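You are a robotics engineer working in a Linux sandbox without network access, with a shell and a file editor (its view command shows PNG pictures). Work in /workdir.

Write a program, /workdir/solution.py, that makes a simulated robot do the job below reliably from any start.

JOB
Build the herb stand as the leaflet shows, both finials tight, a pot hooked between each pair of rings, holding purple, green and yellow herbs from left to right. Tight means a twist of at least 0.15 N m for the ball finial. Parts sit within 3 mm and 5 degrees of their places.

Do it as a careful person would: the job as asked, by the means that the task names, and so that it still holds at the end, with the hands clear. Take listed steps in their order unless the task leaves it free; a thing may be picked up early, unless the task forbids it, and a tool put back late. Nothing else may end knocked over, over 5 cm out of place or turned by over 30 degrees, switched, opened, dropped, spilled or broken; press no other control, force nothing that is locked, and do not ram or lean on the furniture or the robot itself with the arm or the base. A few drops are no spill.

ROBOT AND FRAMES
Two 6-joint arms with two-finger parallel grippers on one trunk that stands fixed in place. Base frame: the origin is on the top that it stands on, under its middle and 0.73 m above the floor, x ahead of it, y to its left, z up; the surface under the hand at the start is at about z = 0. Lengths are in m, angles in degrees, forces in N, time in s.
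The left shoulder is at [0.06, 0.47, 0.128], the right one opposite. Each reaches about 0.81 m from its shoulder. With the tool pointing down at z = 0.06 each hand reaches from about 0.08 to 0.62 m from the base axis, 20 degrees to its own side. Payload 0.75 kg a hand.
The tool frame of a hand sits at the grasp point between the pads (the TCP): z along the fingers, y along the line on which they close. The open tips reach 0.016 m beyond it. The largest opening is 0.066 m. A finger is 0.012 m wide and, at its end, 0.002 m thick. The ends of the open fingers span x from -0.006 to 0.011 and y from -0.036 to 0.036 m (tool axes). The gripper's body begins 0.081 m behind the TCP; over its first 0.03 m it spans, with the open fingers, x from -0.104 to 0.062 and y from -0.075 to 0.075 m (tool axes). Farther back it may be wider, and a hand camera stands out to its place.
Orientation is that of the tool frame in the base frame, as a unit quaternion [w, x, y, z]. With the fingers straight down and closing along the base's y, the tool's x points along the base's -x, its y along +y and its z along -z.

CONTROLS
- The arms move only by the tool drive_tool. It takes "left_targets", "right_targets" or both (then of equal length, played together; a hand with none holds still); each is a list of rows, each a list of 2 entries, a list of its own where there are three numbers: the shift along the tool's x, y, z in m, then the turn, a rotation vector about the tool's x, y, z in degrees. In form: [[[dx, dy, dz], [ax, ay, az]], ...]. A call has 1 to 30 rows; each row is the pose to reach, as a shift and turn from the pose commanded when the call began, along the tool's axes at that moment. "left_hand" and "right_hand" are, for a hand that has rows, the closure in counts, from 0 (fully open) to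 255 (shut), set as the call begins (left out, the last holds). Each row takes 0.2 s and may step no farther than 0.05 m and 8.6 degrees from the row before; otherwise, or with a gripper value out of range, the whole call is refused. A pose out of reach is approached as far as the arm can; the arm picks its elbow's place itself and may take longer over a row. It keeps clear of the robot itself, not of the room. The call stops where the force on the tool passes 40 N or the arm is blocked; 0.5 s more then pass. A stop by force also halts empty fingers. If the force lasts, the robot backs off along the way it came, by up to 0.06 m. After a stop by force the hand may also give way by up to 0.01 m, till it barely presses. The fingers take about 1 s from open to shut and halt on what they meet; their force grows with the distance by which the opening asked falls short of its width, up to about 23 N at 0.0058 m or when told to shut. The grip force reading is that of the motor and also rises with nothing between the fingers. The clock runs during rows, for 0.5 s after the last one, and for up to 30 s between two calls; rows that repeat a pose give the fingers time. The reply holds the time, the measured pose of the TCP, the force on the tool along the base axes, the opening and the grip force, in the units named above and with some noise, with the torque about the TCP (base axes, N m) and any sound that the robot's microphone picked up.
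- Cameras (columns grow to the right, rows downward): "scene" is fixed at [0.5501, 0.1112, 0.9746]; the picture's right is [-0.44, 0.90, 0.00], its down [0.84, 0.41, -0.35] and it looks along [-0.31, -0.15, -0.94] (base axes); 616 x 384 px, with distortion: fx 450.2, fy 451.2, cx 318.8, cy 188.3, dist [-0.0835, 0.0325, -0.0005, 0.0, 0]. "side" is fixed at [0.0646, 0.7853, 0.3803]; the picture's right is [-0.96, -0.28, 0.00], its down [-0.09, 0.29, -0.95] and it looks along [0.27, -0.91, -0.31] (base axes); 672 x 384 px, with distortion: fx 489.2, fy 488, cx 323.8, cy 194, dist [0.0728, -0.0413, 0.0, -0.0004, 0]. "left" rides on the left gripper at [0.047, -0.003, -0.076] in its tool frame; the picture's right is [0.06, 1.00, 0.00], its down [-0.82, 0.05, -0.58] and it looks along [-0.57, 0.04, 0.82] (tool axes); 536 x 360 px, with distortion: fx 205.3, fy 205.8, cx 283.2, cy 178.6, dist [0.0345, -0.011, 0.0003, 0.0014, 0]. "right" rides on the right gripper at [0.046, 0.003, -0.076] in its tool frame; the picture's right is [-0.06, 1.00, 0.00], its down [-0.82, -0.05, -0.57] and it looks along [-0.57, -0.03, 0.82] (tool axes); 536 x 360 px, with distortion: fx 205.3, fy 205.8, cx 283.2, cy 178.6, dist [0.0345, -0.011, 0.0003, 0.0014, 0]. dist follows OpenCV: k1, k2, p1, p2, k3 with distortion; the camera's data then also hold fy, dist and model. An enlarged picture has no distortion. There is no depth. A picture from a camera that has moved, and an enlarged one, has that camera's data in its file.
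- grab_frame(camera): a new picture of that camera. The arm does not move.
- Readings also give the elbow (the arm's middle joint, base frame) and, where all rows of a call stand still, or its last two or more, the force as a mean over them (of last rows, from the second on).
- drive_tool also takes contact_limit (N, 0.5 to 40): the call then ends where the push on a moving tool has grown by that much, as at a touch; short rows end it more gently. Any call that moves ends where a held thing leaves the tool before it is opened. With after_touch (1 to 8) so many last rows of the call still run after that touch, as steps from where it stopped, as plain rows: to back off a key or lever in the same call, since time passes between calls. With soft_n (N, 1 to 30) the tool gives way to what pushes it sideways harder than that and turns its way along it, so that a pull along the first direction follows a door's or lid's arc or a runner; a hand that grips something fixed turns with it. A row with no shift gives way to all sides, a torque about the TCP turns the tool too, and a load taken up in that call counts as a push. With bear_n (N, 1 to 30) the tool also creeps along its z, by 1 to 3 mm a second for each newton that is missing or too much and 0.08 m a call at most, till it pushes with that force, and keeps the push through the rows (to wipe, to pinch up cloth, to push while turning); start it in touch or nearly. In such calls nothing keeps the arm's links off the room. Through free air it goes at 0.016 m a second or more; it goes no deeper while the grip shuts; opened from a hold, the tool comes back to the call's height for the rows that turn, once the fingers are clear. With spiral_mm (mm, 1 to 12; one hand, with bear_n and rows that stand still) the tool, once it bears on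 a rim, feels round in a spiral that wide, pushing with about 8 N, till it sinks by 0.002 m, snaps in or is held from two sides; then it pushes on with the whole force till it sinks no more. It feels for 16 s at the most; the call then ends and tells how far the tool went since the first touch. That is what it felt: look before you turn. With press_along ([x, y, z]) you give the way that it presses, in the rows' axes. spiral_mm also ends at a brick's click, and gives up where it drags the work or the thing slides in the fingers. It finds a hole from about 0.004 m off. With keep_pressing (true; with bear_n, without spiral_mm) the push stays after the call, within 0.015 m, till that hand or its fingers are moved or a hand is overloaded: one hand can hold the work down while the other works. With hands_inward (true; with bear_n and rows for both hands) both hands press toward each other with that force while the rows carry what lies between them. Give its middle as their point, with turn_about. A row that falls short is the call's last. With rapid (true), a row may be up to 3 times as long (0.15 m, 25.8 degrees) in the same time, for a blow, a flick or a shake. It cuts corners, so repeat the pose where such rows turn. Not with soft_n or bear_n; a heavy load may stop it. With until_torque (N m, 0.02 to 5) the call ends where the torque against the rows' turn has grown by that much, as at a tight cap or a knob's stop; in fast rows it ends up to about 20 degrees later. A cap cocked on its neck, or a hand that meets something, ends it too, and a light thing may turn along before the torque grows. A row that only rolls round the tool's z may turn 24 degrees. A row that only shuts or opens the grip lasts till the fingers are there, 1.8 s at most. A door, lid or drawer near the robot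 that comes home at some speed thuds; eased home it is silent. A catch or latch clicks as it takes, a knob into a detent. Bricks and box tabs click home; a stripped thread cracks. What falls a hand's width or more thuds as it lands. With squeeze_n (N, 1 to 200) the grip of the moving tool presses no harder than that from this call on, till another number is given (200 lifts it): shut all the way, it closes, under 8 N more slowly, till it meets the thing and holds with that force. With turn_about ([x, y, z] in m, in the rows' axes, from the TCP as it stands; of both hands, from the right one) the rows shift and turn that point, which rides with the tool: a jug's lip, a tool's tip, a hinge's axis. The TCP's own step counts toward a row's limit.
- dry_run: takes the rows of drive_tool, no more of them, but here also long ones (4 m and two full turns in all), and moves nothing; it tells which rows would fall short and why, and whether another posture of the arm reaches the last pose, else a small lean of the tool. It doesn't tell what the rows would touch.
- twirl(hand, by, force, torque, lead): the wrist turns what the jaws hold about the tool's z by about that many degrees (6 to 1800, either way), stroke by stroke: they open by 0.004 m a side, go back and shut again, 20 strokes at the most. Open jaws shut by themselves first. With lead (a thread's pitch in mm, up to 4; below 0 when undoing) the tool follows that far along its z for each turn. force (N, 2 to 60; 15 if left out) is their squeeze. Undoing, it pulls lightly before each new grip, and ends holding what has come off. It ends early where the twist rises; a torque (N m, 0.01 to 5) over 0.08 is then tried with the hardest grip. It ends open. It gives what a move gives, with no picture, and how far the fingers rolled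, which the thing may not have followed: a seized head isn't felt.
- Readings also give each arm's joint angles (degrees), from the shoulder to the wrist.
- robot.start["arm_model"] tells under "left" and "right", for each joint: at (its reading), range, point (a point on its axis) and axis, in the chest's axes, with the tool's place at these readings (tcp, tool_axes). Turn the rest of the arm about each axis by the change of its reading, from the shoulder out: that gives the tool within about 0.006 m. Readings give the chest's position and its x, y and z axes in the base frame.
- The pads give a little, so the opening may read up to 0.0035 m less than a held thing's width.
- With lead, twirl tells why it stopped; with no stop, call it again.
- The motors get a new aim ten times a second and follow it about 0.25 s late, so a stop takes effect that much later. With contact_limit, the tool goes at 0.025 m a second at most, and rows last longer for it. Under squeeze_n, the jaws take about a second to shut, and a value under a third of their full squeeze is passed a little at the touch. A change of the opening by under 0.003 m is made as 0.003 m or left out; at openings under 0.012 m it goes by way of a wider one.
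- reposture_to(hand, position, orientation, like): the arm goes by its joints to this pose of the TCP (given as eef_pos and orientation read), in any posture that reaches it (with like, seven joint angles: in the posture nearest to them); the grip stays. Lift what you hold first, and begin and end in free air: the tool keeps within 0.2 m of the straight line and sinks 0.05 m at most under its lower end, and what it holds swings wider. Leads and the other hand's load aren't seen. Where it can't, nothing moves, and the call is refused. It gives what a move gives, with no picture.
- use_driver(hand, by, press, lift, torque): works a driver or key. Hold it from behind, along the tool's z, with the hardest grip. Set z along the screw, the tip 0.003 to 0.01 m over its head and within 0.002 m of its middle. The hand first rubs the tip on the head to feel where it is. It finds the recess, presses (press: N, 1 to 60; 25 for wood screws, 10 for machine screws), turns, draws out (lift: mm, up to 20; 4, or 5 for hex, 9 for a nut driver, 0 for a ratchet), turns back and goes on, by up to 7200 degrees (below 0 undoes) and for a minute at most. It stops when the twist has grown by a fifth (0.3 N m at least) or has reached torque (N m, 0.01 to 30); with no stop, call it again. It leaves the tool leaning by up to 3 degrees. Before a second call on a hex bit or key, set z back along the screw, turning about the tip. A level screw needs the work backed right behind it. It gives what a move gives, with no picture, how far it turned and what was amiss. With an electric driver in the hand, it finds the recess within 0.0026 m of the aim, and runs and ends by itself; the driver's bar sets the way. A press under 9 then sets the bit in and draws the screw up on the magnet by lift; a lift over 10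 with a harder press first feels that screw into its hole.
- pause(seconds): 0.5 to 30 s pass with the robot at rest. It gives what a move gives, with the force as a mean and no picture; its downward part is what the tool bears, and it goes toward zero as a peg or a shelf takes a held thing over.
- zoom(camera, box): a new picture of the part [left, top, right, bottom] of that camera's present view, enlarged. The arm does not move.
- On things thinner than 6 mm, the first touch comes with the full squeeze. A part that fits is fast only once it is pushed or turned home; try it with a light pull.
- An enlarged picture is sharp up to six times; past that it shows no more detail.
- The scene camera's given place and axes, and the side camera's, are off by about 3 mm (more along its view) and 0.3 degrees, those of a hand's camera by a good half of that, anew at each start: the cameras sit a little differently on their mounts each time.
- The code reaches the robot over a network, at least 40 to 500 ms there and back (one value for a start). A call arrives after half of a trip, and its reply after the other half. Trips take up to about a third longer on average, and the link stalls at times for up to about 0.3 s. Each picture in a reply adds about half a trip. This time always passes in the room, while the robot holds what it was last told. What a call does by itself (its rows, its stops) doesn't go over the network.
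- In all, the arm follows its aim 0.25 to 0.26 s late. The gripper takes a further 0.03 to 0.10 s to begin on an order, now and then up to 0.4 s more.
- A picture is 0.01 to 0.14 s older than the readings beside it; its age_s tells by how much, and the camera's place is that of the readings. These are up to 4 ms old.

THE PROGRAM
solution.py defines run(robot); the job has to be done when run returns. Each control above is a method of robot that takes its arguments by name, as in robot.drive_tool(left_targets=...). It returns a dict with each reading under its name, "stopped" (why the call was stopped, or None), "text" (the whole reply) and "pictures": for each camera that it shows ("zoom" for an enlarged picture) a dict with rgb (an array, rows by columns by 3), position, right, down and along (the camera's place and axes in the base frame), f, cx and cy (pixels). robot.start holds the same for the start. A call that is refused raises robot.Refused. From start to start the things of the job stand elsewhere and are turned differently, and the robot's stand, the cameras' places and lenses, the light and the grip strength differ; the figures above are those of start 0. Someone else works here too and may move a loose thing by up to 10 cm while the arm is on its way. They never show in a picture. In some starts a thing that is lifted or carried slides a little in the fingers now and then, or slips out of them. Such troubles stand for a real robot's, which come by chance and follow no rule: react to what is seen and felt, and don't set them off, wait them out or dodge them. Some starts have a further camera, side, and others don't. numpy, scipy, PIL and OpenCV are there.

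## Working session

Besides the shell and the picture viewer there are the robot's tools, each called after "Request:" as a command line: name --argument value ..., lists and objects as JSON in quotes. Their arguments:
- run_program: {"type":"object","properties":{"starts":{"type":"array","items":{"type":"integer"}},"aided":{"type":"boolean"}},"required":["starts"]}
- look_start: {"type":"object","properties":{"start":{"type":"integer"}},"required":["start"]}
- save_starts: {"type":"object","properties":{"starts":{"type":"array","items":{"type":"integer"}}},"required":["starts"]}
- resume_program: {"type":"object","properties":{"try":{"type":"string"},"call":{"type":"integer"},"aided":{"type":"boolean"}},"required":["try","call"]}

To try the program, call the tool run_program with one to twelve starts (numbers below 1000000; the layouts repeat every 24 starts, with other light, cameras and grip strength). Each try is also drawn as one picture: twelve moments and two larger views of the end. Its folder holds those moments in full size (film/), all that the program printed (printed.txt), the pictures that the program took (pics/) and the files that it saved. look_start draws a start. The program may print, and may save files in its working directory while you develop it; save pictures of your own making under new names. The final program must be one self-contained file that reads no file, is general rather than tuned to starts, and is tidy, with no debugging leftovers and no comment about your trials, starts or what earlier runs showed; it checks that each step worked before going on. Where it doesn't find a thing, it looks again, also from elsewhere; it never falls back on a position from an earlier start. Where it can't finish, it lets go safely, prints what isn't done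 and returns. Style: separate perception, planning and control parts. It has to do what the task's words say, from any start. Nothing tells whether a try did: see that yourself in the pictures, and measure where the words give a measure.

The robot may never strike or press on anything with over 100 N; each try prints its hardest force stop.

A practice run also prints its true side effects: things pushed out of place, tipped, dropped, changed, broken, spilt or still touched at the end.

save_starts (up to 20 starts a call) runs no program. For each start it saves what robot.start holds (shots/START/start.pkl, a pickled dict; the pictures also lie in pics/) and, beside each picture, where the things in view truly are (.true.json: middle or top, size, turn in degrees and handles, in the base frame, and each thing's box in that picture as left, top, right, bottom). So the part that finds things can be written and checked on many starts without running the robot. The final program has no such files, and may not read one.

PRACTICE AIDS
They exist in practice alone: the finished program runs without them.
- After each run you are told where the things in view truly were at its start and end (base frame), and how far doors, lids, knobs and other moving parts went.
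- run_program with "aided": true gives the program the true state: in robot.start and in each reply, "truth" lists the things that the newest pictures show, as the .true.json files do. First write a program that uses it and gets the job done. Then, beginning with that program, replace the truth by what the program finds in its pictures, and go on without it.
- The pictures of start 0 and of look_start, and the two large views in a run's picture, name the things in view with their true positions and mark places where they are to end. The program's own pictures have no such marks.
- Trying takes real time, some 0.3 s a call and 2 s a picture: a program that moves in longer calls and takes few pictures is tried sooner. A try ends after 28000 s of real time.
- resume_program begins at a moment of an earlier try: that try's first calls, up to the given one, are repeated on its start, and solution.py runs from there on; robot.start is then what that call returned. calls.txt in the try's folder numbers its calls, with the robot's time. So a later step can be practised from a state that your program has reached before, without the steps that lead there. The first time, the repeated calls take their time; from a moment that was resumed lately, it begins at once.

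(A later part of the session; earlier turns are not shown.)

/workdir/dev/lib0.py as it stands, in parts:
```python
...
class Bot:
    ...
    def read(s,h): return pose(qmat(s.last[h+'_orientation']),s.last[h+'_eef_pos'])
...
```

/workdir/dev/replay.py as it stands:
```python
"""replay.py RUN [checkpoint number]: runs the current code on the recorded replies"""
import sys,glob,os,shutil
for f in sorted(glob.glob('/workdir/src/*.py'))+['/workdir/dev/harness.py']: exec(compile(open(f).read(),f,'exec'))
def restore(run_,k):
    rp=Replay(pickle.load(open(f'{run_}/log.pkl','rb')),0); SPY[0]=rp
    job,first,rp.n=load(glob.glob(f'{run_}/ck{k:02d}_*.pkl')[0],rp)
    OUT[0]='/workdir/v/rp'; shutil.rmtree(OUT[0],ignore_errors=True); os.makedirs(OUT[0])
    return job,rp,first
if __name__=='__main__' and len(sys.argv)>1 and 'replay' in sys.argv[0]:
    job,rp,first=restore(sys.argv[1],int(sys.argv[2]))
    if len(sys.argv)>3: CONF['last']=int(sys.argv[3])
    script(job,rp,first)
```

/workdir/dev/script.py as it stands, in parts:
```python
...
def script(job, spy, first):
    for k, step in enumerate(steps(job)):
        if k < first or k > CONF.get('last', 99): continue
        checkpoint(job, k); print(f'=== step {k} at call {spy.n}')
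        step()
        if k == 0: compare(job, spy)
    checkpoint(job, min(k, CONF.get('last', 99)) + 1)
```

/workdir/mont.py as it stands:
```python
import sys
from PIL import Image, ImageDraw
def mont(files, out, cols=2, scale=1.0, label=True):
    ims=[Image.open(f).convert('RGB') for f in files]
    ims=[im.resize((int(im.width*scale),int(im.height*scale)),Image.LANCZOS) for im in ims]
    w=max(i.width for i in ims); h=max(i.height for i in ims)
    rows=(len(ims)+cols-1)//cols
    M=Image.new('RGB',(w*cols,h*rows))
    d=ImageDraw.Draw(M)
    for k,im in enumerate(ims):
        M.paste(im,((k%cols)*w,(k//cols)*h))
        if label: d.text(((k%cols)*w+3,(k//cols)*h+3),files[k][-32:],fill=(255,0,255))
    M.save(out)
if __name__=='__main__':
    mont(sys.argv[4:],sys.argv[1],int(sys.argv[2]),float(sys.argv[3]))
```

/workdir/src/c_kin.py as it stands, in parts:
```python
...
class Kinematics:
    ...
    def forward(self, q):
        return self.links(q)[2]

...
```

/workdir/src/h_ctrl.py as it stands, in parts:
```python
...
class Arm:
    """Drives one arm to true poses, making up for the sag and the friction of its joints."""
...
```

```bash
cd /workdir; cat > dev/moves.py <<'E'
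import sys; sys.argv=['x']+sys.argv[1:]
exec(open('/workdir/dev/replay.py').read())
job,rp,first=restore(sys.argv[1],int(sys.argv[2])); a,b=int(sys.argv[3]),int(sys.argv[4])
_run=Arm.run
def run2(self,path,learn=1.0,**o):
    sag=self.sag.copy(); want=path[-1]
    try: _run(self,path,learn,**o)
    finally:
        if a<=rp.n<=b: print(f'      [{rp.n}] n={len(path)} dq {self.limb.q-want} drag {self.drag} d {(self.limb.read[:3,3]-self.limb.kin.forward(want)[:3,3])*1000} F {self.reply[self.name+"_ft_force"]}')
Arm.run=run2
try: script(job,rp,first)
except Exception as e: print(repr(e))
E
python3 dev/moves.py runs/010_start0 1 42 96 | cut -c1-200 | grep -v "^   \[" ; python3 mont.py v/m.png 3 1 runs/010_start0/ov/{038_look0,038_look1,048_look0,048_look1,084_look0,084_look1,098_look0,098_look1}.jpg runs/010_start0/film/*11*
```

```text
=== step 1 at call 35
post -> socket: right lean -45 direct
      [42] n=6 dq [-0.1  -0.12 -0.1   0.38 -0.12 -0.61] drag [-1.  1.  1. -1. -1.  1.] d [0.15 0.25 0.85] F [-0.9, 0.1, 1.7]
      [43] n=5 dq [-0.02  0.01  0.01 -0.02 -0.03  0.01] drag [-1.  1.  1. -1. -1.  1.] d [ 0.1 -0.1 -0.1] F [-1.2, 1.0, 3.5]
gripped post 13.4 23.3
      [44] n=7 dq [-0.1   0.18 -0.02  0.75  0.35 -0.68] drag [-1. -1. -1.  1.  1. -1.] d [-0.71 -1.54 -2.54] F [0.2, 0.5, -3.6]
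      [46] n=25 dq [ 0.22  1.34 -1.93 -1.13  1.17  0.85] drag [ 1. -1.  1.  1. -1. -1.] d [ 0.22  1.85 -5.28] F [4.5, 9.0, 1.5]
   align miss 2.72
      [49] n=6 dq [-0.02 -0.17  0.28  0.03 -0.06 -0.07] drag [-1. -1.  1.  1. -1. -1.] d [-0.08 -0.55  0.11] F [4.5, 7.4, 0.9]
      [50] n=6 dq [ 0.02 -0.38  0.25 -0.12  0.16  0.2 ] drag [-1. -1.  1.  1. -1. -1.] d [-0.6  -1.02  2.31] F [-3.9, -6.1, -4.3]
      [51] n=6 dq [ 0.08  0.1   0.63  0.02 -0.86  0.03] drag [-1. -1.  1.  1. -1. -1.] d [ 0.1   0.88 -4.09] F [5.1, 9.9, 0.4]
      [52] n=6 dq [ 0.02  0.05  0.47  0.19 -0.4  -0.48] drag [-1. -1.  1.  1. -1. -1.] d [-0.41  0.19 -3.09] F [4.5, 8.2, 0.7]
      [53] n=6 dq [-0.02  0.    0.49  0.12 -0.21 -0.1 ] drag [-1. -1.  1.  1. -1. -1.] d [-0.22 -0.5  -3.09] F [0.1, 2.4, -3.4]
      [54] n=6 dq [-0.07 -0.07 -0.46  0.09  0.33 -0.21] drag [-1. -1.  1.  1. -1. -1.] d [0.38 0.   3.61] F [3.6, 6.5, 0.6]
      [55] n=6 dq [ 0.07  0.69  0.08 -0.02 -0.37  0.04] drag [-1. -1.  1.  1. -1. -1.] d [ 0.07  1.12 -8.19] F [6.4, 13.5, 0.2]
   align miss 1.60
      [58] n=6 dq [-0.04  0.21  0.18  0.04  0.12 -0.06] drag [-1. -1.  1.  1. -1. -1.] d [-0.02 -0.72 -4.11] F [7.6, 13.2, -0.6]
      [59] n=6 dq [-0.08  0.01 -0.04  0.1   0.05  0.19] drag [-1. -1.  1.  1. -1. -1.] d [ 0.66 -0.3   0.19] F [6.7, 12.2, 0.0]
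      [60] n=6 dq [-0.01 -0.09 -0.14 -0.11  0.15  0.23] drag [-1. -1.  1.  1. -1. -1.] d [ 0.15 -0.18  1.69] F [5.1, 10.9, 0.4]
      [61] n=6 dq [ 0.1  -0.1  -0.44 -0.08  0.28 -0.21] drag [-1. -1.  1.  1. -1. -1.] d [-1.05  0.73  3.88] F [2.7, 6.5, -1.2]
      [62] n=6 dq [ 0.09 -0.18  0.21 -0.22 -0.29  0.06] drag [-1. -1.  1.  1. -1. -1.] d [-0.26  0.24  0.98] F [3.1, 5.5, -2.2]
      [63] n=6 dq [-0.07 -0.13 -0.24  0.16  0.35 -0.21] drag [-1. -1.  1.  1. -1. -1.] d [-0.06 -0.35  2.78] F [1.0, 2.4, -1.3]
      [64] n=6 dq [ 0.02 -0.24 -0.14 -0.1  -0.    0.33] drag [-1. -1.  1.  1. -1. -1.] d [0.13 0.16 3.78] F [0.7, 2.9, -0.6]
   align miss 1.20
      [67] n=6 dq [ 0.06  0.37  0.47 -0.12 -0.54  0.06] drag [-1.  1.  1.  1. -1. -1.] d [ 0.16  0.24 -6.96] F [2.1, 3.6, 0.6]
      [68] n=6 dq [-0.    0.21 -0.69 -0.19  0.43  0.31] drag [-1.  1.  1.  1. -1. -1.] d [0.35 0.56 1.54] F [2.0, 3.3, 2.3]
      [69] n=6 dq [ 0.05  0.06  1.    0.23 -0.8  -0.55] drag [-1.  1.  1.  1. -1. -1.] d [-0.56 -0.22 -6.36] F [4.9, 10.0, 0.8]
      [70] n=6 dq [-0.03 -0.14 -0.39  0.01  0.4   0.03] drag [-1.  1.  1.  1. -1. -1.] d [-0.07 -0.11  3.84] F [0.2, 1.3, -0.2]
      [71] n=6 dq [-0.13 -0.2   0.45  0.6  -0.15 -0.76] drag [-1.  1.  1.  1. -1. -1.] d [-0.09 -0.69 -0.06] F [3.3, 4.4, 0.8]
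      [72] n=6 dq [-0.06 -0.12 -0.84 -0.1   0.5   0.4 ] drag [-1.  1.  1.  1. -1. -1.] d [0.81 0.42 6.64] F [1.1, 3.6, 3.5]
      [73] n=6 dq [ 0.1  -0.06  0.56 -0.03 -0.23 -0.51] drag [-1.  1.  1.  1. -1. -1.] d [-1.3  -0.37 -2.97] F [-1.6, -1.3, -1.4]
   align miss 1.28
      [76] n=6 dq [-0.09 -0.36  0.44  0.13 -0.03  0.05] drag [-1.  1.  1.  1. -1. -1.] d [ 0.2  -1.29  1.29] F [-0.1, -1.3, 1.5]
      [77] n=6 dq [-0.05 -0.41 -0.27 -0.08  0.05  0.33] drag [-1.  1.  1.  1. -1. -1.] d [0.79 0.02 6.79] F [-1.8, -2.6, 2.4]
      [78] n=6 dq [-0.06 -0.01 -0.69  0.33  0.07 -0.1 ] drag [-1.  1.  1.  1. -1. -1.] d [0.58 1.43 5.58] F [-1.0, -3.9, 4.2]
      [79] n=6 dq [ 0.1   0.35 -0.23 -0.1   0.19 -0.06] drag [-1.  1.  1.  1. -1. -1.] d [-1.02  0.64 -3.02] F [-0.5, 0.2, 0.8]
      [80] n=6 dq [ 0.11  0.27  0.71 -0.12 -0.46 -0.26] drag [-1.  1.  1.  1. -1. -1.] d [-0.83 -0.24 -7.72] F [-3.7, -4.8, -2.1]
      [81] n=6 dq [ 0.04 -0.02  1.   -0.06 -0.52 -0.02] drag [-1.  1.  1.  1. -1. -1.] d [-0.44 -1.13 -6.23] F [1.5, 4.4, 1.1]
      [82] n=6 dq [ 0.17 -0.05 -0.58 -0.53  0.23  0.49] drag [-1.  1.  1.  1. -1. -1.] d [-0.54  0.98  3.87] F [-0.5, 0.0, 1.2]
   align miss 1.20
      [85] n=6 dq [-0.15  0.69 -0.53  0.27  0.49 -0.26] drag [-1.  1.  1.  1. -1. -1.] d [ 0.83  0.11 -5.04] F [2.4, 3.8, -0.1]
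      [86] n=6 dq [ 0.04 -0.53  0.82 -0.08 -0.42 -0.  ] drag [-1.  1.  1.  1. -1. -1.] d [-0.48 -1.18  0.95] F [-2.0, -3.6, -1.1]
      [87] n=6 dq [ 0.03 -0.38 -0.25 -0.25  0.29  0.31] drag [-1.  1.  1.  1. -1. -1.] d [-0.19 -0.27  5.55] F [-4.8, -9.2, -1.3]
      [88] n=6 dq [-0.1   0.08 -0.51  0.2   0.42  0.17] drag [-1.  1.  1.  1. -1. -1.] d [0.5  0.14 2.24] F [-3.6, -6.2, -0.8]
      [89] n=6 dq [ 0.05 -0.    0.38  0.11 -0.42 -0.1 ] drag [-1.  1.  1.  1. -1. -1.] d [-0.31  0.24 -1.86] F [-2.8, -3.5, -1.2]
      [90] n=6 dq [-0.03 -0.03 -0.37  0.05  0.2   0.06] drag [-1.  1.  1.  1. -1. -1.] d [0.29 0.35 2.84] F [-0.2, 0.0, 1.4]
      [91] n=6 dq [ 0.12 -0.02  0.24 -0.09 -0.17 -0.38] drag [-1.  1.  1.  1. -1. -1.] d [-1.12  0.25 -1.27] F [1.3, 2.9, -0.2]
      [92] n=5 dq [ 0.06 -0.13  0.18 -0.27 -0.21  0.07] drag [-1.  1.  1.  1. -1. -1.] d [ 0.03 -0.08  0.4 ] F [-1.5, -3.7, -0.3]
   lower to 21: off [ 0.08 -0.08  0.33] keys [[0.46, -0.09]] F [-1.5, -3.7, -0.3]
      [93] n=5 dq [ 0.09 -0.45 -0.22  0.13 -0.49  0.29] drag [-1.  1.  1.  1. -1. -1.] d [0.22 1.94 8.2 ] F [1.8, 4.4, 7.1]
   lower to 4: off [0.3  2.09 8.11] keys [[0.64, 3.58]] F [1.8, 4.4, 7.1]
      [94] n=4 dq [ 0.04 -0.76 -0.52  0.37 -0.38  0.37] drag [-1.  1.  1.  1. -1. -1.] d [ 0.54  2.59 14.24] F [0.6, 1.6, 9.1]
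   lower to -2: off [ 0.63  2.81 14.15] keys [[0.92, 5.12]] F [0.6, 1.6, 9.1]
      [95] n=5 dq [ 0.01 -0.2  -0.23 -0.16 -0.04  0.38] drag [-1.  1.  1.  1. -1. -1.] d [0.64 0.59 4.14] F [-1.9, -3.9, 1.4]
      [96] n=7 dq [-0.11  0.29 -0.24  0.19  0.06  0.06] drag [-1. -1.  1.  1.  1. -1.] d [ 1.15  0.44 -1.3 ] F [4.2, 8.6, -0.9]
   seated off [-0.48 -0.35 -1.19  0.13  0.02 -4.13]
=== step 2 at call 98
ValueError('min() iterable argument is empty')
```

```bash
cd /workdir; ls; wc -l src/*.py dev/*.py; cat build.sh; cat ed.py
```

```text
build.sh
dev
ed.py
m.png
mont.py
pics
runs
shots
solution.py
src
src_old
start0
v
    98 src/a_basics.py
   195 src/b_solids.py
    66 src/c_kin.py
   209 src/d_world.py
   273 src/e_fit.py
   249 src/f_eyes.py
   190 src/g_plan.py
   116 src/h_ctrl.py
   204 src/i_job.py
    68 dev/ba.py
    81 dev/ba2.py
     7 dev/common.py
    57 dev/fing.py
    49 dev/geo.py
   112 dev/harness.py
    35 dev/kin1.py
    45 dev/lib0.py
    12 dev/moves.py
    12 dev/replay.py
    26 dev/script.py
    18 dev/t1.py
    27 dev/t2.py
    17 dev/t3.py
    23 dev/t4.py
  2189 total
#!/bin/bash
cd /workdir
if [ "$1" = final ]; then cat src/*.py > solution.py; else cat src/*.py dev/harness.py > solution.py; fi
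python3 -c "import ast;ast.parse(open('/workdir/solution.py').read())" && wc -l solution.py
"""dev helper: rep(file, old, new) with a check"""
def rep(f, old, new, count=1):
    f = f if '/' in f else __import__('glob').glob(f'/workdir/src/{f}_*.py')[0]
    s = open(f).read()
    assert old in s, f'NOT FOUND in {f}: {old[:70]!r}'
    assert count != 1 or s.count(old) == 1, f'{s.count(old)} times in {f}: {old[:70]!r}'
    open(f, 'w').write(s.replace(old, new))
def between(f, a, b, new):
    f = f if '/' in f else __import__('glob').glob(f'/workdir/src/{f}_*.py')[0]
    s = open(f).read(); i = s.index(a); j = len(s) if b is None else s.index(b, i + 1)
    open(f, 'w').write(s[:i] + new + s[j:])
```

```bash
cd /workdir; cat src/a_basics.py src/b_solids.py
```

```text
"""Builds the herb stand of the leaflet with two arms.

Parts of this file, in order: rigid-body helpers, the shapes of the things, perception,
planning, control, and the steps of the job.
"""
import itertools
import math

import cv2
import numpy as np
from scipy.spatial import ConvexHull
from scipy.spatial.transform import Rotation

# ======================================================================================
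# Rigid-body helpers
# ======================================================================================

MM = 0.001
DEG = math.pi / 180
X, Y, Z = np.eye(3)
HANDS = ("left", "right")
SIDE = {"left": 1.0, "right": -1.0}
OTHER = {"left": "right", "right": "left"}
DOWN = np.diag([-1.0, 1.0, -1.0])


def unit(v):
    v = np.asarray(v, float)
    return v / np.maximum(np.linalg.norm(v, axis=-1, keepdims=True), 1e-12)


def turn(axis, degrees):
    return Rotation.from_rotvec(unit(axis) * degrees * DEG).as_matrix()


def rotvec(rotation):
    return Rotation.from_matrix(rotation).as_rotvec()


def pose(position=(0, 0, 0), rotation=None):
    t = np.eye(4)
    t[:3, 3] = position
    if rotation is not None:
        t[:3, :3] = rotation
    return t


def inverse(t):
    return pose(-t[:3, :3].T @ t[:3, 3], t[:3, :3].T)


def apply(t, points):
    return np.asarray(points, float) @ t[:3, :3].T + t[:3, 3]


def shifted(t, shift):
    return pose(t[:3, 3] + shift, t[:3, :3])


def nudge(t, twist):
    """The pose t after a small shift and turn, both given in its own axes."""
    return t @ pose(twist[:3], Rotation.from_rotvec(twist[3:]).as_matrix())


def twist_to(a, b):
    """The twist for which nudge(a, twist) is b."""
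    d = inverse(a) @ b
    return np.concatenate([d[:3, 3], rotvec(d[:3, :3])])


def apart(a, b):
    """Distance in m and angle in degrees between two poses."""
    d = twist_to(a, b)
    return float(np.linalg.norm(d[:3])), float(np.linalg.norm(d[3:]) / DEG)


def angle_between(a, b):
    return math.acos(float(np.clip(unit(a) @ unit(b), -1, 1))) / DEG


def heading(v):
    return math.atan2(v[1], v[0]) / DEG


def wrap(degrees, period=360.0):
    return (degrees + period / 2) % period - period / 2


def spread(shift_mm, turn_deg):
    """A covariance of a pose from standard deviations along and about its own axes."""
    s = np.concatenate([np.broadcast_to(shift_mm, 3) * MM, np.broadcast_to(turn_deg, 3) * DEG])
    return np.diag(s ** 2)


def pointing_down(yaw=0.0, lean=0.0):
    """Tool axes for fingers that point down, leant toward the camera's side, then yawed."""
    return turn(Z, yaw) @ turn(Y, lean) @ DOWN

# ======================================================================================
# Shapes of the things, as unions of convex solids (mm)
# ======================================================================================

BLACK, BROWN, WHITE, PINE, STEEL, BRASS, RIM, HOLLOW, CLAY, LEAF, PAPER, PALE, UNKNOWN = range(13)


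class Solid:
    """The convex hull of some points, given in mm."""

    def __init__(self, points, tone, shown=True):
        self.points, self.tone, self.shown = np.asarray(points, float) * MM, tone, shown
        hull = ConvexHull(self.points)
        keys = np.round(hull.equations * [1, 1, 1, 10], 4) + 0.0
        _, first, face = np.unique(keys, axis=0, return_index=True, return_inverse=True)
        self.planes, face = hull.equations[first], face.ravel()
        ends, faces = [], []
        for i, (corners, neighbours) in enumerate(zip(hull.simplices, hull.neighbors)):
            for k, j in enumerate(neighbours):
                if i < j and face[i] != face[j]:
                    ends.append(np.delete(corners, k))
                    faces.append((face[i], face[j]))
        self.ends, self.faces = np.array(ends), np.array(faces)
        self.triangles = self.points[hull.simplices]
        self.low, self.high = self.points.min(0), self.points.max(0)


class Shape:
    """Solids that move as one; richness scales how many points of its outline are looked at."""

    def __init__(self, solids, richness=1):
        self.solids, self.richness = solids, richness
        self.centres = np.array([s.points.mean(0) for s in solids])
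        self.radii = np.array([np.linalg.norm(s.points - c, axis=1).max() for s, c in zip(solids, self.centres)])
        self.tones = np.array([s.tone for s in solids])
        self.planes = np.concatenate([s.planes for s in solids])
        first = np.cumsum([0] + [len(s.planes) for s in solids])
        self.edge_faces = np.concatenate([s.faces + n for s, n in zip(solids, first)])
        self.edge_ends = np.concatenate([s.points[s.ends] for s in solids])
        self.edge_solid = np.concatenate([np.full(len(s.ends), k) for k, s in enumerate(solids)])
        self.edge_shown = np.array([s.shown for s in solids])[self.edge_solid]
        self.points = np.concatenate([s.points for s in solids])
        self.low, self.high = self.points.min(0), self.points.max(0)
        self.middle = (self.low + self.high) / 2

    def skin(self, spacing):
        """Points spread over the surface, about that far apart."""
        points = []
        for a, b, c in np.concatenate([s.triangles for s in self.solids]):
            n = int(np.ptp([a, b, c], axis=0).max() / spacing * 2) + 1
            i, j = np.array([(i, j) for i in range(n + 1) for j in range(n + 1 - i)]).T / n
            points.append(a + np.outer(i, b - a) + np.outer(j, c - a))
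        points = np.concatenate([self.points] + points)
        return points[np.unique(np.round(points / spacing), axis=0, return_index=True)[1]]


def box(x, y, half_x, half_y, bottom, top, bevel=0.0):
    """Corner points of a box, with its edges bevelled if so wished."""
    middle, half = np.array([x, y, (bottom + top) / 2]), np.array([half_x, half_y, (top - bottom) / 2])
    signs = np.array(list(itertools.product((-1, 1), repeat=3)))
    if not bevel:
        return middle + signs * half
    return np.concatenate([middle + signs * (half - bevel * (1 - axis)) for axis in np.eye(3)])


def lathe(profile, axis=2, at=(0, 0, 0), sides=24):
    """Points of a turned shape; the profile lists (radius, place along the axis)."""
    a = np.arange(sides) * 2 * math.pi / sides
    rings = np.concatenate([np.c_[r * np.cos(a), r * np.sin(a), np.full(sides, float(h))] for r, h in profile])
    return np.roll(rings, axis - 2, axis=1) + at



def strip(profile, half_width):
    """Points of a profile in x and z, drawn out along y."""
    return np.array([(x, s * half_width, z) for x, z in profile for s in (1, -1)], float)


def hidden(points):
    """A solid that only blocks the view and the way."""
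    return Solid(points, UNKNOWN, shown=False)


BOTH = (1, -1)
BOARD_TOP, FOOT_TOP = 8.0, 28.1
SOCKET_X, SOCKET_Y, SOCKET_TOP, SLOT_X, SLOT_TOP = 25.0, 145.0, 56.0, -37.5, 39.4
HOLDER_X, HOLDER_Y, HOLDER_TOP, PLATE_HOLDER_X, BEARER_TOP = 80.0, 225.0, 33.0, 115.0, 17.9
COLLAR_TOP, SHOULDER, STUD_TOP, EYE_HEIGHT = 56.0, 129.0, 156.0, 16.0
RINGS, POT_PLACES = (14, 74, 102), (88.0, 0.0, -88.0)
POT_RIM, HOOK_X, HOOK_UNDERSIDE, BALL_MIDDLE = 59.0, 37.5, 79.0, 23.0

TABLE = Shape([Solid(box(300, 0, 330, 545, -30, 0), PINE, shown=False)])
WALLS = Shape([hidden(box(300, s * 640, 600, 52, -30, 900)) for s in BOTH])
PLINTHS = Shape([hidden(lathe([(56, 0), (56, 60), (40, 130)], sides=10)),
                 hidden(np.concatenate([lathe([(28, 120)], sides=8), lathe([(70, 700)], at=(-240, 0, 0), sides=8)]))]
                + [hidden(lathe(profile, at=(60, s * 470, 0), sides=10)) for s in BOTH
                   for profile in ([(112, 0), (112, 18)], [(68, 0), (68, 85), (58, 220)])]
                + [hidden(box(-60, s * 470, 70, 62, 0, 60)) for s in BOTH])
BOARD = Shape([Solid(box(-20, 0, 155, 360, BOARD_TOP - 0.3, BOARD_TOP), WHITE),
               Solid(box(PLATE_HOLDER_X, 0, 12.3, 34.8, 7, 19.9), PINE)]
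              + [Solid(box(HOLDER_X, s * HOLDER_Y, 19.9, 19.9, 7, HOLDER_TOP), PINE) for s in BOTH]
              + [hidden(box(HOLDER_X, s * HOLDER_Y, 9, 9, 30, HOLDER_TOP + 0.05)) for s in BOTH]
              + [Solid(box(-124.8, s * 44, 44.8, 5, 7, BEARER_TOP), PINE) for s in BOTH], richness=2)
FOOT = Shape([Solid(box(0, 0, 60, 175, 8.2, FOOT_TOP, 2.4), BROWN),
              Solid(box(SLOT_X, 0, 7.1, 49.9, 26, SLOT_TOP, 0.4), BLACK)]
             + [Solid(box(SOCKET_X, s * SOCKET_Y, 22, 22, 27, FOOT_TOP + 0.35), BLACK) for s in BOTH]
             + [Solid(box(SOCKET_X, s * SOCKET_Y, 12.55, 12.55, 26, SOCKET_TOP, 0.4), BLACK) for s in BOTH], richness=3)
LEAFLET = Shape([Solid(strip([(-96.5, 2), (-94, 0), (58, 263), (55.5, 265)], 210), PAPER),
                 hidden(strip([(-85, 0), (96, 0), (48, 235)], 185))])
POST = Shape([Solid(box(0, 0, 7, 7, 0, SHOULDER, 0.5), BLACK), Solid(box(0, 0, 11.2, 11.2, 52.4, COLLAR_TOP), BLACK),
              Solid(lathe([(3.9, 120), (3.9, STUD_TOP - 1), (2.9, STUD_TOP)], sides=16), STEEL)])
PLATE = Shape([Solid(box(0, 0, 3, 43, 0, 36, 0.6), BLACK)])
SQUARE_RAIL = Shape([Solid(box(0, 0, 6, 134, -7.2, 7.2), BLACK)]
                    + [Solid(box(0, s * SOCKET_Y, 11.95, 11.95, -7.9, 7.9), BLACK) for s in BOTH], richness=2)
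ROUND_RAIL = Shape([Solid(lathe([(5.9, -136), (5.9, 136)], axis=1), BLACK)]
                   + [Solid(lathe([(11, -8), (11, 8)], at=(0, s * SOCKET_Y, 0)), BLACK) for s in BOTH]
                   + [Solid(lathe([(6, -2), (7.8, -0.7), (7.8, 0.7), (6, 2)], 1, (0, s * y, 0), 16), BRASS)
                      for s in BOTH for y in RINGS], richness=2)
FINIAL = Shape([Solid(lathe([(11, 0), (9, 13)]), BLACK),
                Solid(lathe([(14.1 * math.cos(a * DEG), BALL_MIDDLE + 14.1 * math.sin(a * DEG)) for a in range(-55, 86, 20)]), BLACK)])
POT = Shape([Solid(lathe([(20.6, 0), (26.6, POT_RIM - 2.5)]), STEEL),
             Solid(lathe([(27.6, POT_RIM - 2.5), (27.6, POT_RIM)], sides=32), RIM),
             Solid(lathe([(24.5, POT_RIM - 1), (24.5, POT_RIM + 0.05)], sides=32), HOLLOW)]
            + [Solid(strip(profile, 9.8), STEEL) for profile in (
                [(28.1, 3), (30.9, 3), (30.9, 79), (28.1, 79)], [(28.1, 79), (31, 82), (44, 82), (47, 79)],
                [(47, 79), (44, 79), (44, 67), (47, 67)], [(44, 67), (47, 67), (49.6, 63), (47.4, 62)])])
HERB = Shape([Solid(lathe([(16.3, 0), (22.2, 47)]), CLAY),
              Solid(lathe([(19, 48), (21.5, 65), (20.5, 83), (12, 98), (2, 103)], sides=12), LEAF)])

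# The gripper in tool axes; a finger is given from its pad's face.
BLADE = np.array([(7.75, 0.15, 17.1), (7.75, 1.8, 17.1), (-2.15, 0.15, 17.1), (-2.15, 1.8, 17.1), (-24.5, 6.1, -48.4),
                  (-23.5, 16.1, -48.4), (19.1, 7.5, -38.4), (19.1, 25.1, -38.4)])
KNUCKLE = np.concatenate([lathe([(11.5, 4), (11.5, 27)], 1, (21.5, 0, -56), 8), box(2, 18, 28, 10, -81, -58)])
FINGERS = {s: Shape([Solid(BLADE * [1, s, 1], BLACK), hidden(KNUCKLE * [1, s, 1])]) for s in BOTH}
PALM = Shape([hidden(box(0, 0, 36, 72, -100, -81)), hidden(box(0, 0, 30, 32, -215, -100)),
              hidden(strip([(-104, -120), (-88, -96), (-30, -125), (-30, -155), (-70, -150)], 26))])
UPPER_ARM = Shape([hidden(box(0, 0, 45, 35, -20, 340))])
FOREARM = Shape([hidden(box(0, 0, 32, 38, -30, 325))])
PAD_X, FINGER_TIP, WIDEST = 2.8 * MM, 17.1 * MM, 66 * MM


class Grasp:
    """Where the tool is in a thing's axes when it holds the thing; sizes are given in mm."""

    def __init__(self, point, closing, approach, depth, width, opening, lean=0.0, cost=0.0):
        """The pads meet at the point, which lies that deep beyond the TCP; the tool leans about the closing line."""
        axes = np.column_stack([np.cross(closing, approach), closing, approach]) @ turn(Y, lean)
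        self.point = np.array([PAD_X, 0, depth * MM])
        self.tool = pose(np.array(point) * MM - axes @ self.point, axes)
        self.width, self.opening, self.lean, self.cost = width * MM, opening * MM, lean, cost


class Kind:
    """A sort of part: its shape, the ways it rests, its symmetry, and how it may be held."""

    def __init__(self, name, shape, hues, rests, spins, grasps, keys):
        """A rest is a turn from upright, and the step and range of the headings that look different."""
        self.name, self.shape, self.hues, self.grasps = name, shape, hues, grasps
        self.rests = [pose(-Z * (shape.points @ r[2]).min(), r) for r, _, _ in rests]
        self.headings = [np.arange(0, span, step) for _, step, span in rests]
        self.spins = np.array([pose(rotation=turn(Z, 360 * k / spins)) for k in range(spins)])
        self.round = spins > 4
        self.keys = np.array(keys, float) * MM
        self.skin = shape.skin(7 * MM)


def leans(most, step=15):
    return range(-most, most + 1, step)


def wall_grasps():
    """Grasps of a pot's wall, one finger inside and one outside, away from the hook."""
    for around, side, lean in itertools.product(range(90, 271, 30), BOTH, leans(30)):
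        axes = turn(Z, around) @ turn(Y, 6)
        yield Grasp(turn(Z, around) @ [24.6, 0, POT_RIM - 10], side * axes[:, 0], -axes[:, 2], 7, 3, 24, lean)


UPRIGHT = np.eye(3)
EYES = [(0, s * SOCKET_Y, 0) for s in BOTH]
FOOT_KIND = Kind("foot", FOOT, {BROWN: "brown"}, [(UPRIGHT, 6, 180)], 1, [], [(0, 0, 0)])
POSTS = Kind("post", POST, {BLACK: "dark"}, [(UPRIGHT, 45, 90), (turn(Y, 85.5), 6, 360), (turn(Y, 93.2), 6, 360)], 4,
             [Grasp((0, 0, 92), Y, -Z, 6, 14, 36, a) for a in leans(60)], [(0, 0, 0)])
PLATES = Kind("name plate", PLATE, {BLACK: "dark"}, [(UPRIGHT, 8, 180), (turn(Y, 90), 10, 360)], 2,
              [Grasp((0, 0, 28), X, -Z, 9, 6, 28, a) for a in leans(45)], [(0, s * 43, 0) for s in BOTH])
SQUARE_RAILS = Kind("square rail", SQUARE_RAIL, {BLACK: "dark"}, [(UPRIGHT, 2, 180)], 2,
                    [Grasp((0, 0, 0), X, -Z, 10, 12, 34, a) for a in leans(40, 10)], EYES)
ROUND_RAILS = Kind("round rail", ROUND_RAIL, {BLACK: "dark", BRASS: "brass"}, [(UPRIGHT, 2, 180)], 2,
                   [Grasp((0, 0, 0), X, -Z, 9, 12, 34, a) for a in leans(40, 10)], EYES)
FINIALS = Kind("finial", FINIAL, {BLACK: "dark"}, [(UPRIGHT, 360, 360), (turn(Y, 83), 30, 360)], 24,
               [Grasp((0, 0, BALL_MIDDLE), Y, -Z, 8, 27.5, 46, a) for a in leans(90)], [(0, 0, 0)])
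POTS = Kind("pot", POT, {HOLLOW: "grey"}, [(UPRIGHT, 360, 360)], 1,
            list(wall_grasps()), [(HOOK_X, s * 10, 65) for s in BOTH])
HERBS = Kind("herb", HERB, {CLAY: "dark", LEAF: "leaf"}, [(UPRIGHT, 360, 360), (turn(Y, 86), 20, 360)], 24,
             [Grasp((0, 0, 74), Y, -Z, 6, 40, 64, a) for a in leans(90)], [(0, 0, 0)])
RAILS = (SQUARE_RAILS, ROUND_RAILS)
```

```bash
cd /workdir; cat src/c_kin.py src/d_world.py
```

```text
# ======================================================================================
# The model of the arms and of the workplace
# ======================================================================================

def about_z(a):
    c, s, o = np.cos(a), np.sin(a), np.zeros_like(a)
    return np.stack([c, -s, o, s, c, o, o, o, o + 1], -1).reshape(np.shape(a) + (3, 3))


def about_y(a):
    c, s, o = np.cos(a), np.sin(a), np.zeros_like(a)
    return np.stack([c, o, s, o, o + 1, o, -s, o, c], -1).reshape(np.shape(a) + (3, 3))


class Kinematics:
    """One arm: waist, shoulder, elbow and a spherical wrist. Joint angles are in degrees."""

    USED = [0, 1, 3, 4, 5, 6]

    def __init__(self, model, chest):
        points = np.array(model["point"], float)
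        upper = points[3] - points[1]
        self.shoulder = points[1] + np.array(chest, float)
        self.sense = float(np.sign(model["axis"][0][2]))
        self.upper = float(np.linalg.norm(upper))
        self.fore = float(np.linalg.norm(points[5] - points[3]))
        self.hand = float(np.linalg.norm(np.array(model["tcp"]) - points[5]))
        outward = about_z(self.sense * model["at"][0] * DEG) @ X
        self.crook = math.atan2(upper @ outward, upper[2]) - model["at"][1] * DEG
        self.limits = np.array(model["range"], float)[self.USED]
        self.limits[2, 0] = self.crook / DEG + 10

    def links(self, q):
        """Elbow, wrist and tool pose for joint angles (one set or many)."""
        q = np.asarray(q, float) * DEG
        waist = about_z(self.sense * q[..., 0])
        elbow = self.shoulder + self.upper * (waist @ about_y(q[..., 1] + self.crook))[..., 2]
        forearm = waist @ about_y(q[..., 1] + q[..., 2])
        wrist = elbow + self.fore * forearm[..., 2]
        axes = forearm @ about_z(self.sense * q[..., 3]) @ about_y(q[..., 4]) @ about_z(self.sense * q[..., 5])
        tool = np.zeros(q.shape[:-1] + (4, 4))
        tool[..., :3, :3], tool[..., :3, 3], tool[..., 3, 3] = axes, wrist + self.hand * axes[..., 2], 1
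        return elbow, wrist, tool

    def forward(self, q):
        return self.links(q)[2]

    def solve(self, tool):
        """Joint angles for tool poses, elbow up and wrist not flipped; see slack for whether they hold."""
        axes = tool[..., :3, :3]
        to = tool[..., :3, 3] - self.hand * axes[..., 2] - self.shoulder
        azimuth = np.arctan2(to[..., 1], to[..., 0])
        span = np.linalg.norm(to, axis=-1)
        bend = np.arccos(np.clip((span ** 2 - self.upper ** 2 - self.fore ** 2) / (2 * self.upper * self.fore), -1, 1))
        lean = np.arccos(to[..., 2] / span) - np.arctan2(self.fore * np.sin(bend), self.upper + self.fore * np.cos(bend))
        w = np.swapaxes(about_z(azimuth) @ about_y(lean + bend), -1, -2) @ axes
        roll, pitch = np.arctan2(w[..., 1, 2], w[..., 0, 2]), np.arccos(np.clip(w[..., 2, 2], -1, 1))
        spin = np.arctan2(w[..., 2, 1], -w[..., 2, 0])
        return np.stack([self.sense * azimuth, lean - self.crook, bend + self.crook,
                         self.sense * roll, pitch, self.sense * spin], -1) / DEG

    def slack(self, q):
        """Degrees left to the nearest joint limit or to the straight wrist; below zero if past it."""
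        room = np.minimum(q - self.limits[:, 0], self.limits[:, 1] - q).min(-1)
        return np.minimum(room, np.minimum(q[..., 4] - 15, 110 - np.abs(q[..., 3])))


class Node:
    """A pose to be estimated: a hand, a camera or a thing, perhaps riding on another."""

    def __init__(self, local, cov=None, parent=None, shape=None):
        self.local, self.cov, self.parent, self.shape = local.copy(), cov, parent, shape

    @property
    def world(self):
        return self.local if self.parent is None else self.parent.world @ self.local

    def chain(self):
        return [self] + (self.parent.chain() if self.parent else [])

    def doubt(self, frame, shift_mm, turn_deg):
        """Sets the uncertainty, given along and about the axes of some frame in the world."""
        t = inverse(self.world) @ frame
        carry = np.block([[t[:3, :3], np.cross(t[:3, 3], t[:3, :3].T).T], [np.zeros((3, 3)), t[:3, :3]]])
        self.cov = carry @ spread(shift_mm, turn_deg) @ carry.T


class Part(Node):
    """A loose thing. It rides on a hand while it is held."""

    def __init__(self, kind, local):
        super().__init__(local, shape=kind.shape)
        self.kind, self.colour, self.seat, self.grasp = kind, None, None, None

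    @property
    def name(self):
        return f"{self.colour} {self.kind.name}" if self.colour else self.kind.name

    @property
    def middle(self):
        return apply(self.world, self.shape.middle)

    def ride_on(self, parent):
        world = self.world
        self.parent, self.local = parent, world if parent is None else inverse(parent.world) @ world

    def doubt_in_hand(self, scale=1.0):
        """Uncertainty of a held thing: it may have slid and turned between the pads."""
        loose = 0.7 if self.kind in (POSTS, PLATES, *RAILS) else 2.0
        self.doubt(self.parent.world @ pose(self.grasp.point), np.array([1.5, 0.5 * loose, 1.5]) * scale, np.array([loose, 3, loose]) * scale)
        if self.kind is ROUND_RAILS:
            self.cov[4, 4] += (3 * DEG * scale) ** 2
        if self.kind.round:
            self.cov[5] = self.cov[:, 5] = 0

    def doubt_on_floor(self, shift_mm, turn_deg, rocking=1.0):
        """Uncertainty of a thing at rest: it may have slid and turned, but hardly risen or tipped."""
        self.doubt(pose(self.middle), (shift_mm, shift_mm, 0.3 * rocking), (0.3 * rocking, 0.3 * rocking, turn_deg))
        if self.kind is ROUND_RAILS:
            self.cov[4, 4] += (6 * DEG) ** 2
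        if self.kind.round:
            self.cov[5] = self.cov[:, 5] = 0


def camera_pose(picture):
    u, _, vt = np.linalg.svd(np.column_stack([picture["right"], picture["down"], picture["along"]]))
    return pose(picture["position"], u @ vt)


def tool_pose(reply, hand):
    w, x, y, z = reply[f"{hand}_orientation"]
    return pose(reply[f"{hand}_eef_pos"], Rotation.from_quat([x, y, z, w]).as_matrix())


class Limb:
    """Where an arm truly is. Its readings are corrected by errors that are learnt from its camera.

    The errors are an offset for each joint, a shift of the base, a shift of the tool, and a
    small rest that holds only near the posture in which it was seen.
    """

    PRIOR = np.concatenate([[1.2, 0.6, 0.6, 3.0, 1.8, 2.2], np.array([7, 7, 2, 1, 1, 1]) * MM,
                            np.full(3, 0.8 * MM), np.full(3, 0.16 * DEG)])

    def __init__(self, name, start):
        self.name = name
        self.kin = Kinematics(start["arm_model"][name], start["chest position"])
        self.error, self.cov = np.zeros(18), np.diag(self.PRIOR ** 2)
        self.read = tool_pose(start, name)
        self.given_mount = inverse(self.read) @ camera_pose(start["pictures"][name])
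        self.mount_count = 1
        self.hand = Node(self.read, shape=PALM)
        self.camera = Node(self.given_mount, spread((1.1, 1.1, 2.5), 0.15), self.hand)
        self.fingers = {s: Node(np.eye(4), parent=self.hand, shape=FINGERS[s]) for s in BOTH}
        self.links = [Node(np.eye(4), shape=UPPER_ARM), Node(np.eye(4), shape=FOREARM)]
        self.held = None
        self.note(self.read, start[f"{name}_finger_gap"])

    @property
    def bodies(self):
        return [self.hand, *self.fingers.values(), *self.links]

    def note(self, read, gap=None):
        """Takes in new readings."""
        distance, angle = apart(self.read, read)
        fade = np.ones(18)
        fade[12:] = math.exp(-distance / 0.25 - angle / 50)
        self.error, self.cov = self.error * fade, self.cov * np.outer(fade, fade) + np.diag((1 - fade ** 2) * self.PRIOR ** 2)
        self.read, self.q = read, self.kin.solve(read)
        if gap is not None:
            self.gap = gap
        self._refresh()

    def note_camera(self, given):
        """Takes in the place that a picture gives for the camera, which is finer and newer than the readings."""
        if self.mount_count < 25:
            self.mount_count += 1
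            self.given_mount = nudge(self.given_mount, twist_to(self.given_mount, inverse(self.read) @ given) / self.mount_count)
        self.note(given @ inverse(self.given_mount))

    def _offset(self, error):
        return nudge(pose(error[9:12]), error[12:])

    def true_pose(self, q, error=None):
        """The true tool pose for joint readings (one set or many)."""
        error = self.error if error is None else error
        return pose(error[6:9]) @ self.kin.forward(q + error[:6]) @ self._offset(error)

    def joints_for(self, tool):
        """The joint readings at which the tool truly has this pose (one or many)."""
        return self.kin.solve(pose(-self.error[6:9]) @ tool @ inverse(self._offset(self.error))) - self.error[:6]

    def elbow_and_wrist(self, q):
        elbow, wrist, _ = self.kin.links(q + self.error[:6])
        return elbow + self.error[6:9], wrist + self.error[6:9]

    def _refresh(self):
        self.hand.local = self.true_pose(self.q)
        steps = np.diag(self.PRIOR * 1e-3)
        self.gain = np.array([twist_to(self.hand.local, self.true_pose(self.q, self.error + s)) / s.sum() for s in steps]).T
        self.hand.cov = self.gain @ self.cov @ self.gain.T + spread(0.15, 0.03)
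        for s, finger in self.fingers.items():
            finger.local = pose(Y * s * self.gap / 2)
        joints = [self.kin.shoulder + self.error[6:9], *self.elbow_and_wrist(self.q)]
        across = unit(np.cross(Z, joints[2] - joints[0]))
        for link, a, b in zip(self.links, joints, joints[1:]):
            link.local = pose(a, np.column_stack([np.cross(across, unit(b - a)), across, unit(b - a)]))

    def learn(self, seen, cov):
        """Takes in the hand's pose as fitted to a picture, with the covariance that is left."""
        self._refresh()
        weight = self.cov @ self.gain.T @ np.linalg.inv(self.hand.cov)
        self.error = self.error + weight @ twist_to(self.hand.local, seen)
        self.cov = self.cov - weight @ (self.hand.cov - cov) @ weight.T
        self.error[12:] += twist_to(self.true_pose(self.q), seen)
        self._refresh()


def cast(origin, rays, bodies):
    """Distance to, and tone of, the first thing that each ray meets."""
    best = np.full(len(rays), np.inf)
    tone = np.full(len(rays), PALE)
    for body in bodies:
        back = inverse(body.world)
        o, d = apply(back, origin), rays @ back[:3, :3].T
        shape = body.shape
        to = shape.centres - o
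        along = d @ to.T
        near = (np.sum(to * to, 1) - along ** 2 < shape.radii ** 2) & (along > -shape.radii)
        for k in np.flatnonzero(near.any(0)):
            which = np.flatnonzero(near[:, k])
            planes = shape.solids[k].planes
            slope = d[which] @ planes[:, :3].T
            slope[np.abs(slope) < 1e-12] = 1e-12
            t = -(planes[:, :3] @ o + planes[:, 3]) / slope
            enter = np.where(slope < 0, t, -np.inf).max(1)
            leave = np.where(slope > 0, t, np.inf).min(1)
            hit = (enter < leave) & (enter > 0) & (enter < best[which])
            best[which[hit]] = enter[hit]
            tone[which[hit]] = shape.solids[k].tone
    return best, tone


class World:
    """What is known to stand where. The work board, once found, anchors all other places."""

    def __init__(self, start):
        self.limbs = {hand: Limb(hand, start) for hand in HANDS}
        self.table, self.plinths = Node(np.eye(4), shape=TABLE), Node(np.eye(4), shape=PLINTHS)
        self.walls = Node(np.eye(4), shape=WALLS)
        self.board = self.foot = self.leaflet = None
        self.parts = []

    def things(self, but=()):
        """The table and all that is on it, or in a hand."""
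        known = [self.table, self.plinths, self.board, self.foot, self.leaflet] + self.parts
        return [b for b in known if b is not None and b not in but]

    def bodies(self, but=()):
        return self.things(but) + [b for limb in self.limbs.values() for b in limb.bodies]

    def of_kind(self, kind):
        return [p for p in self.parts if p.kind is kind]

    def floor(self, point, kind):
        """The height of what a thing of this kind rests on at that place."""
        if self.board is None:
            return BOARD_TOP * MM
        for body, top in ((self.foot, FOOT_TOP), (self.board, BOARD_TOP)):
            x, y, _ = at = apply(inverse(body.world), point)
            slab = body.shape.solids[0]
            if np.all(at[:2] > slab.low[:2] - 0.008) and np.all(at[:2] < slab.high[:2] + 0.008):
                on_bearers = kind in RAILS and -0.172 < x < -0.078 and abs(y) < 0.1
                return (BEARER_TOP - 1.5 if on_bearers else top) * MM
        return 0.0
```

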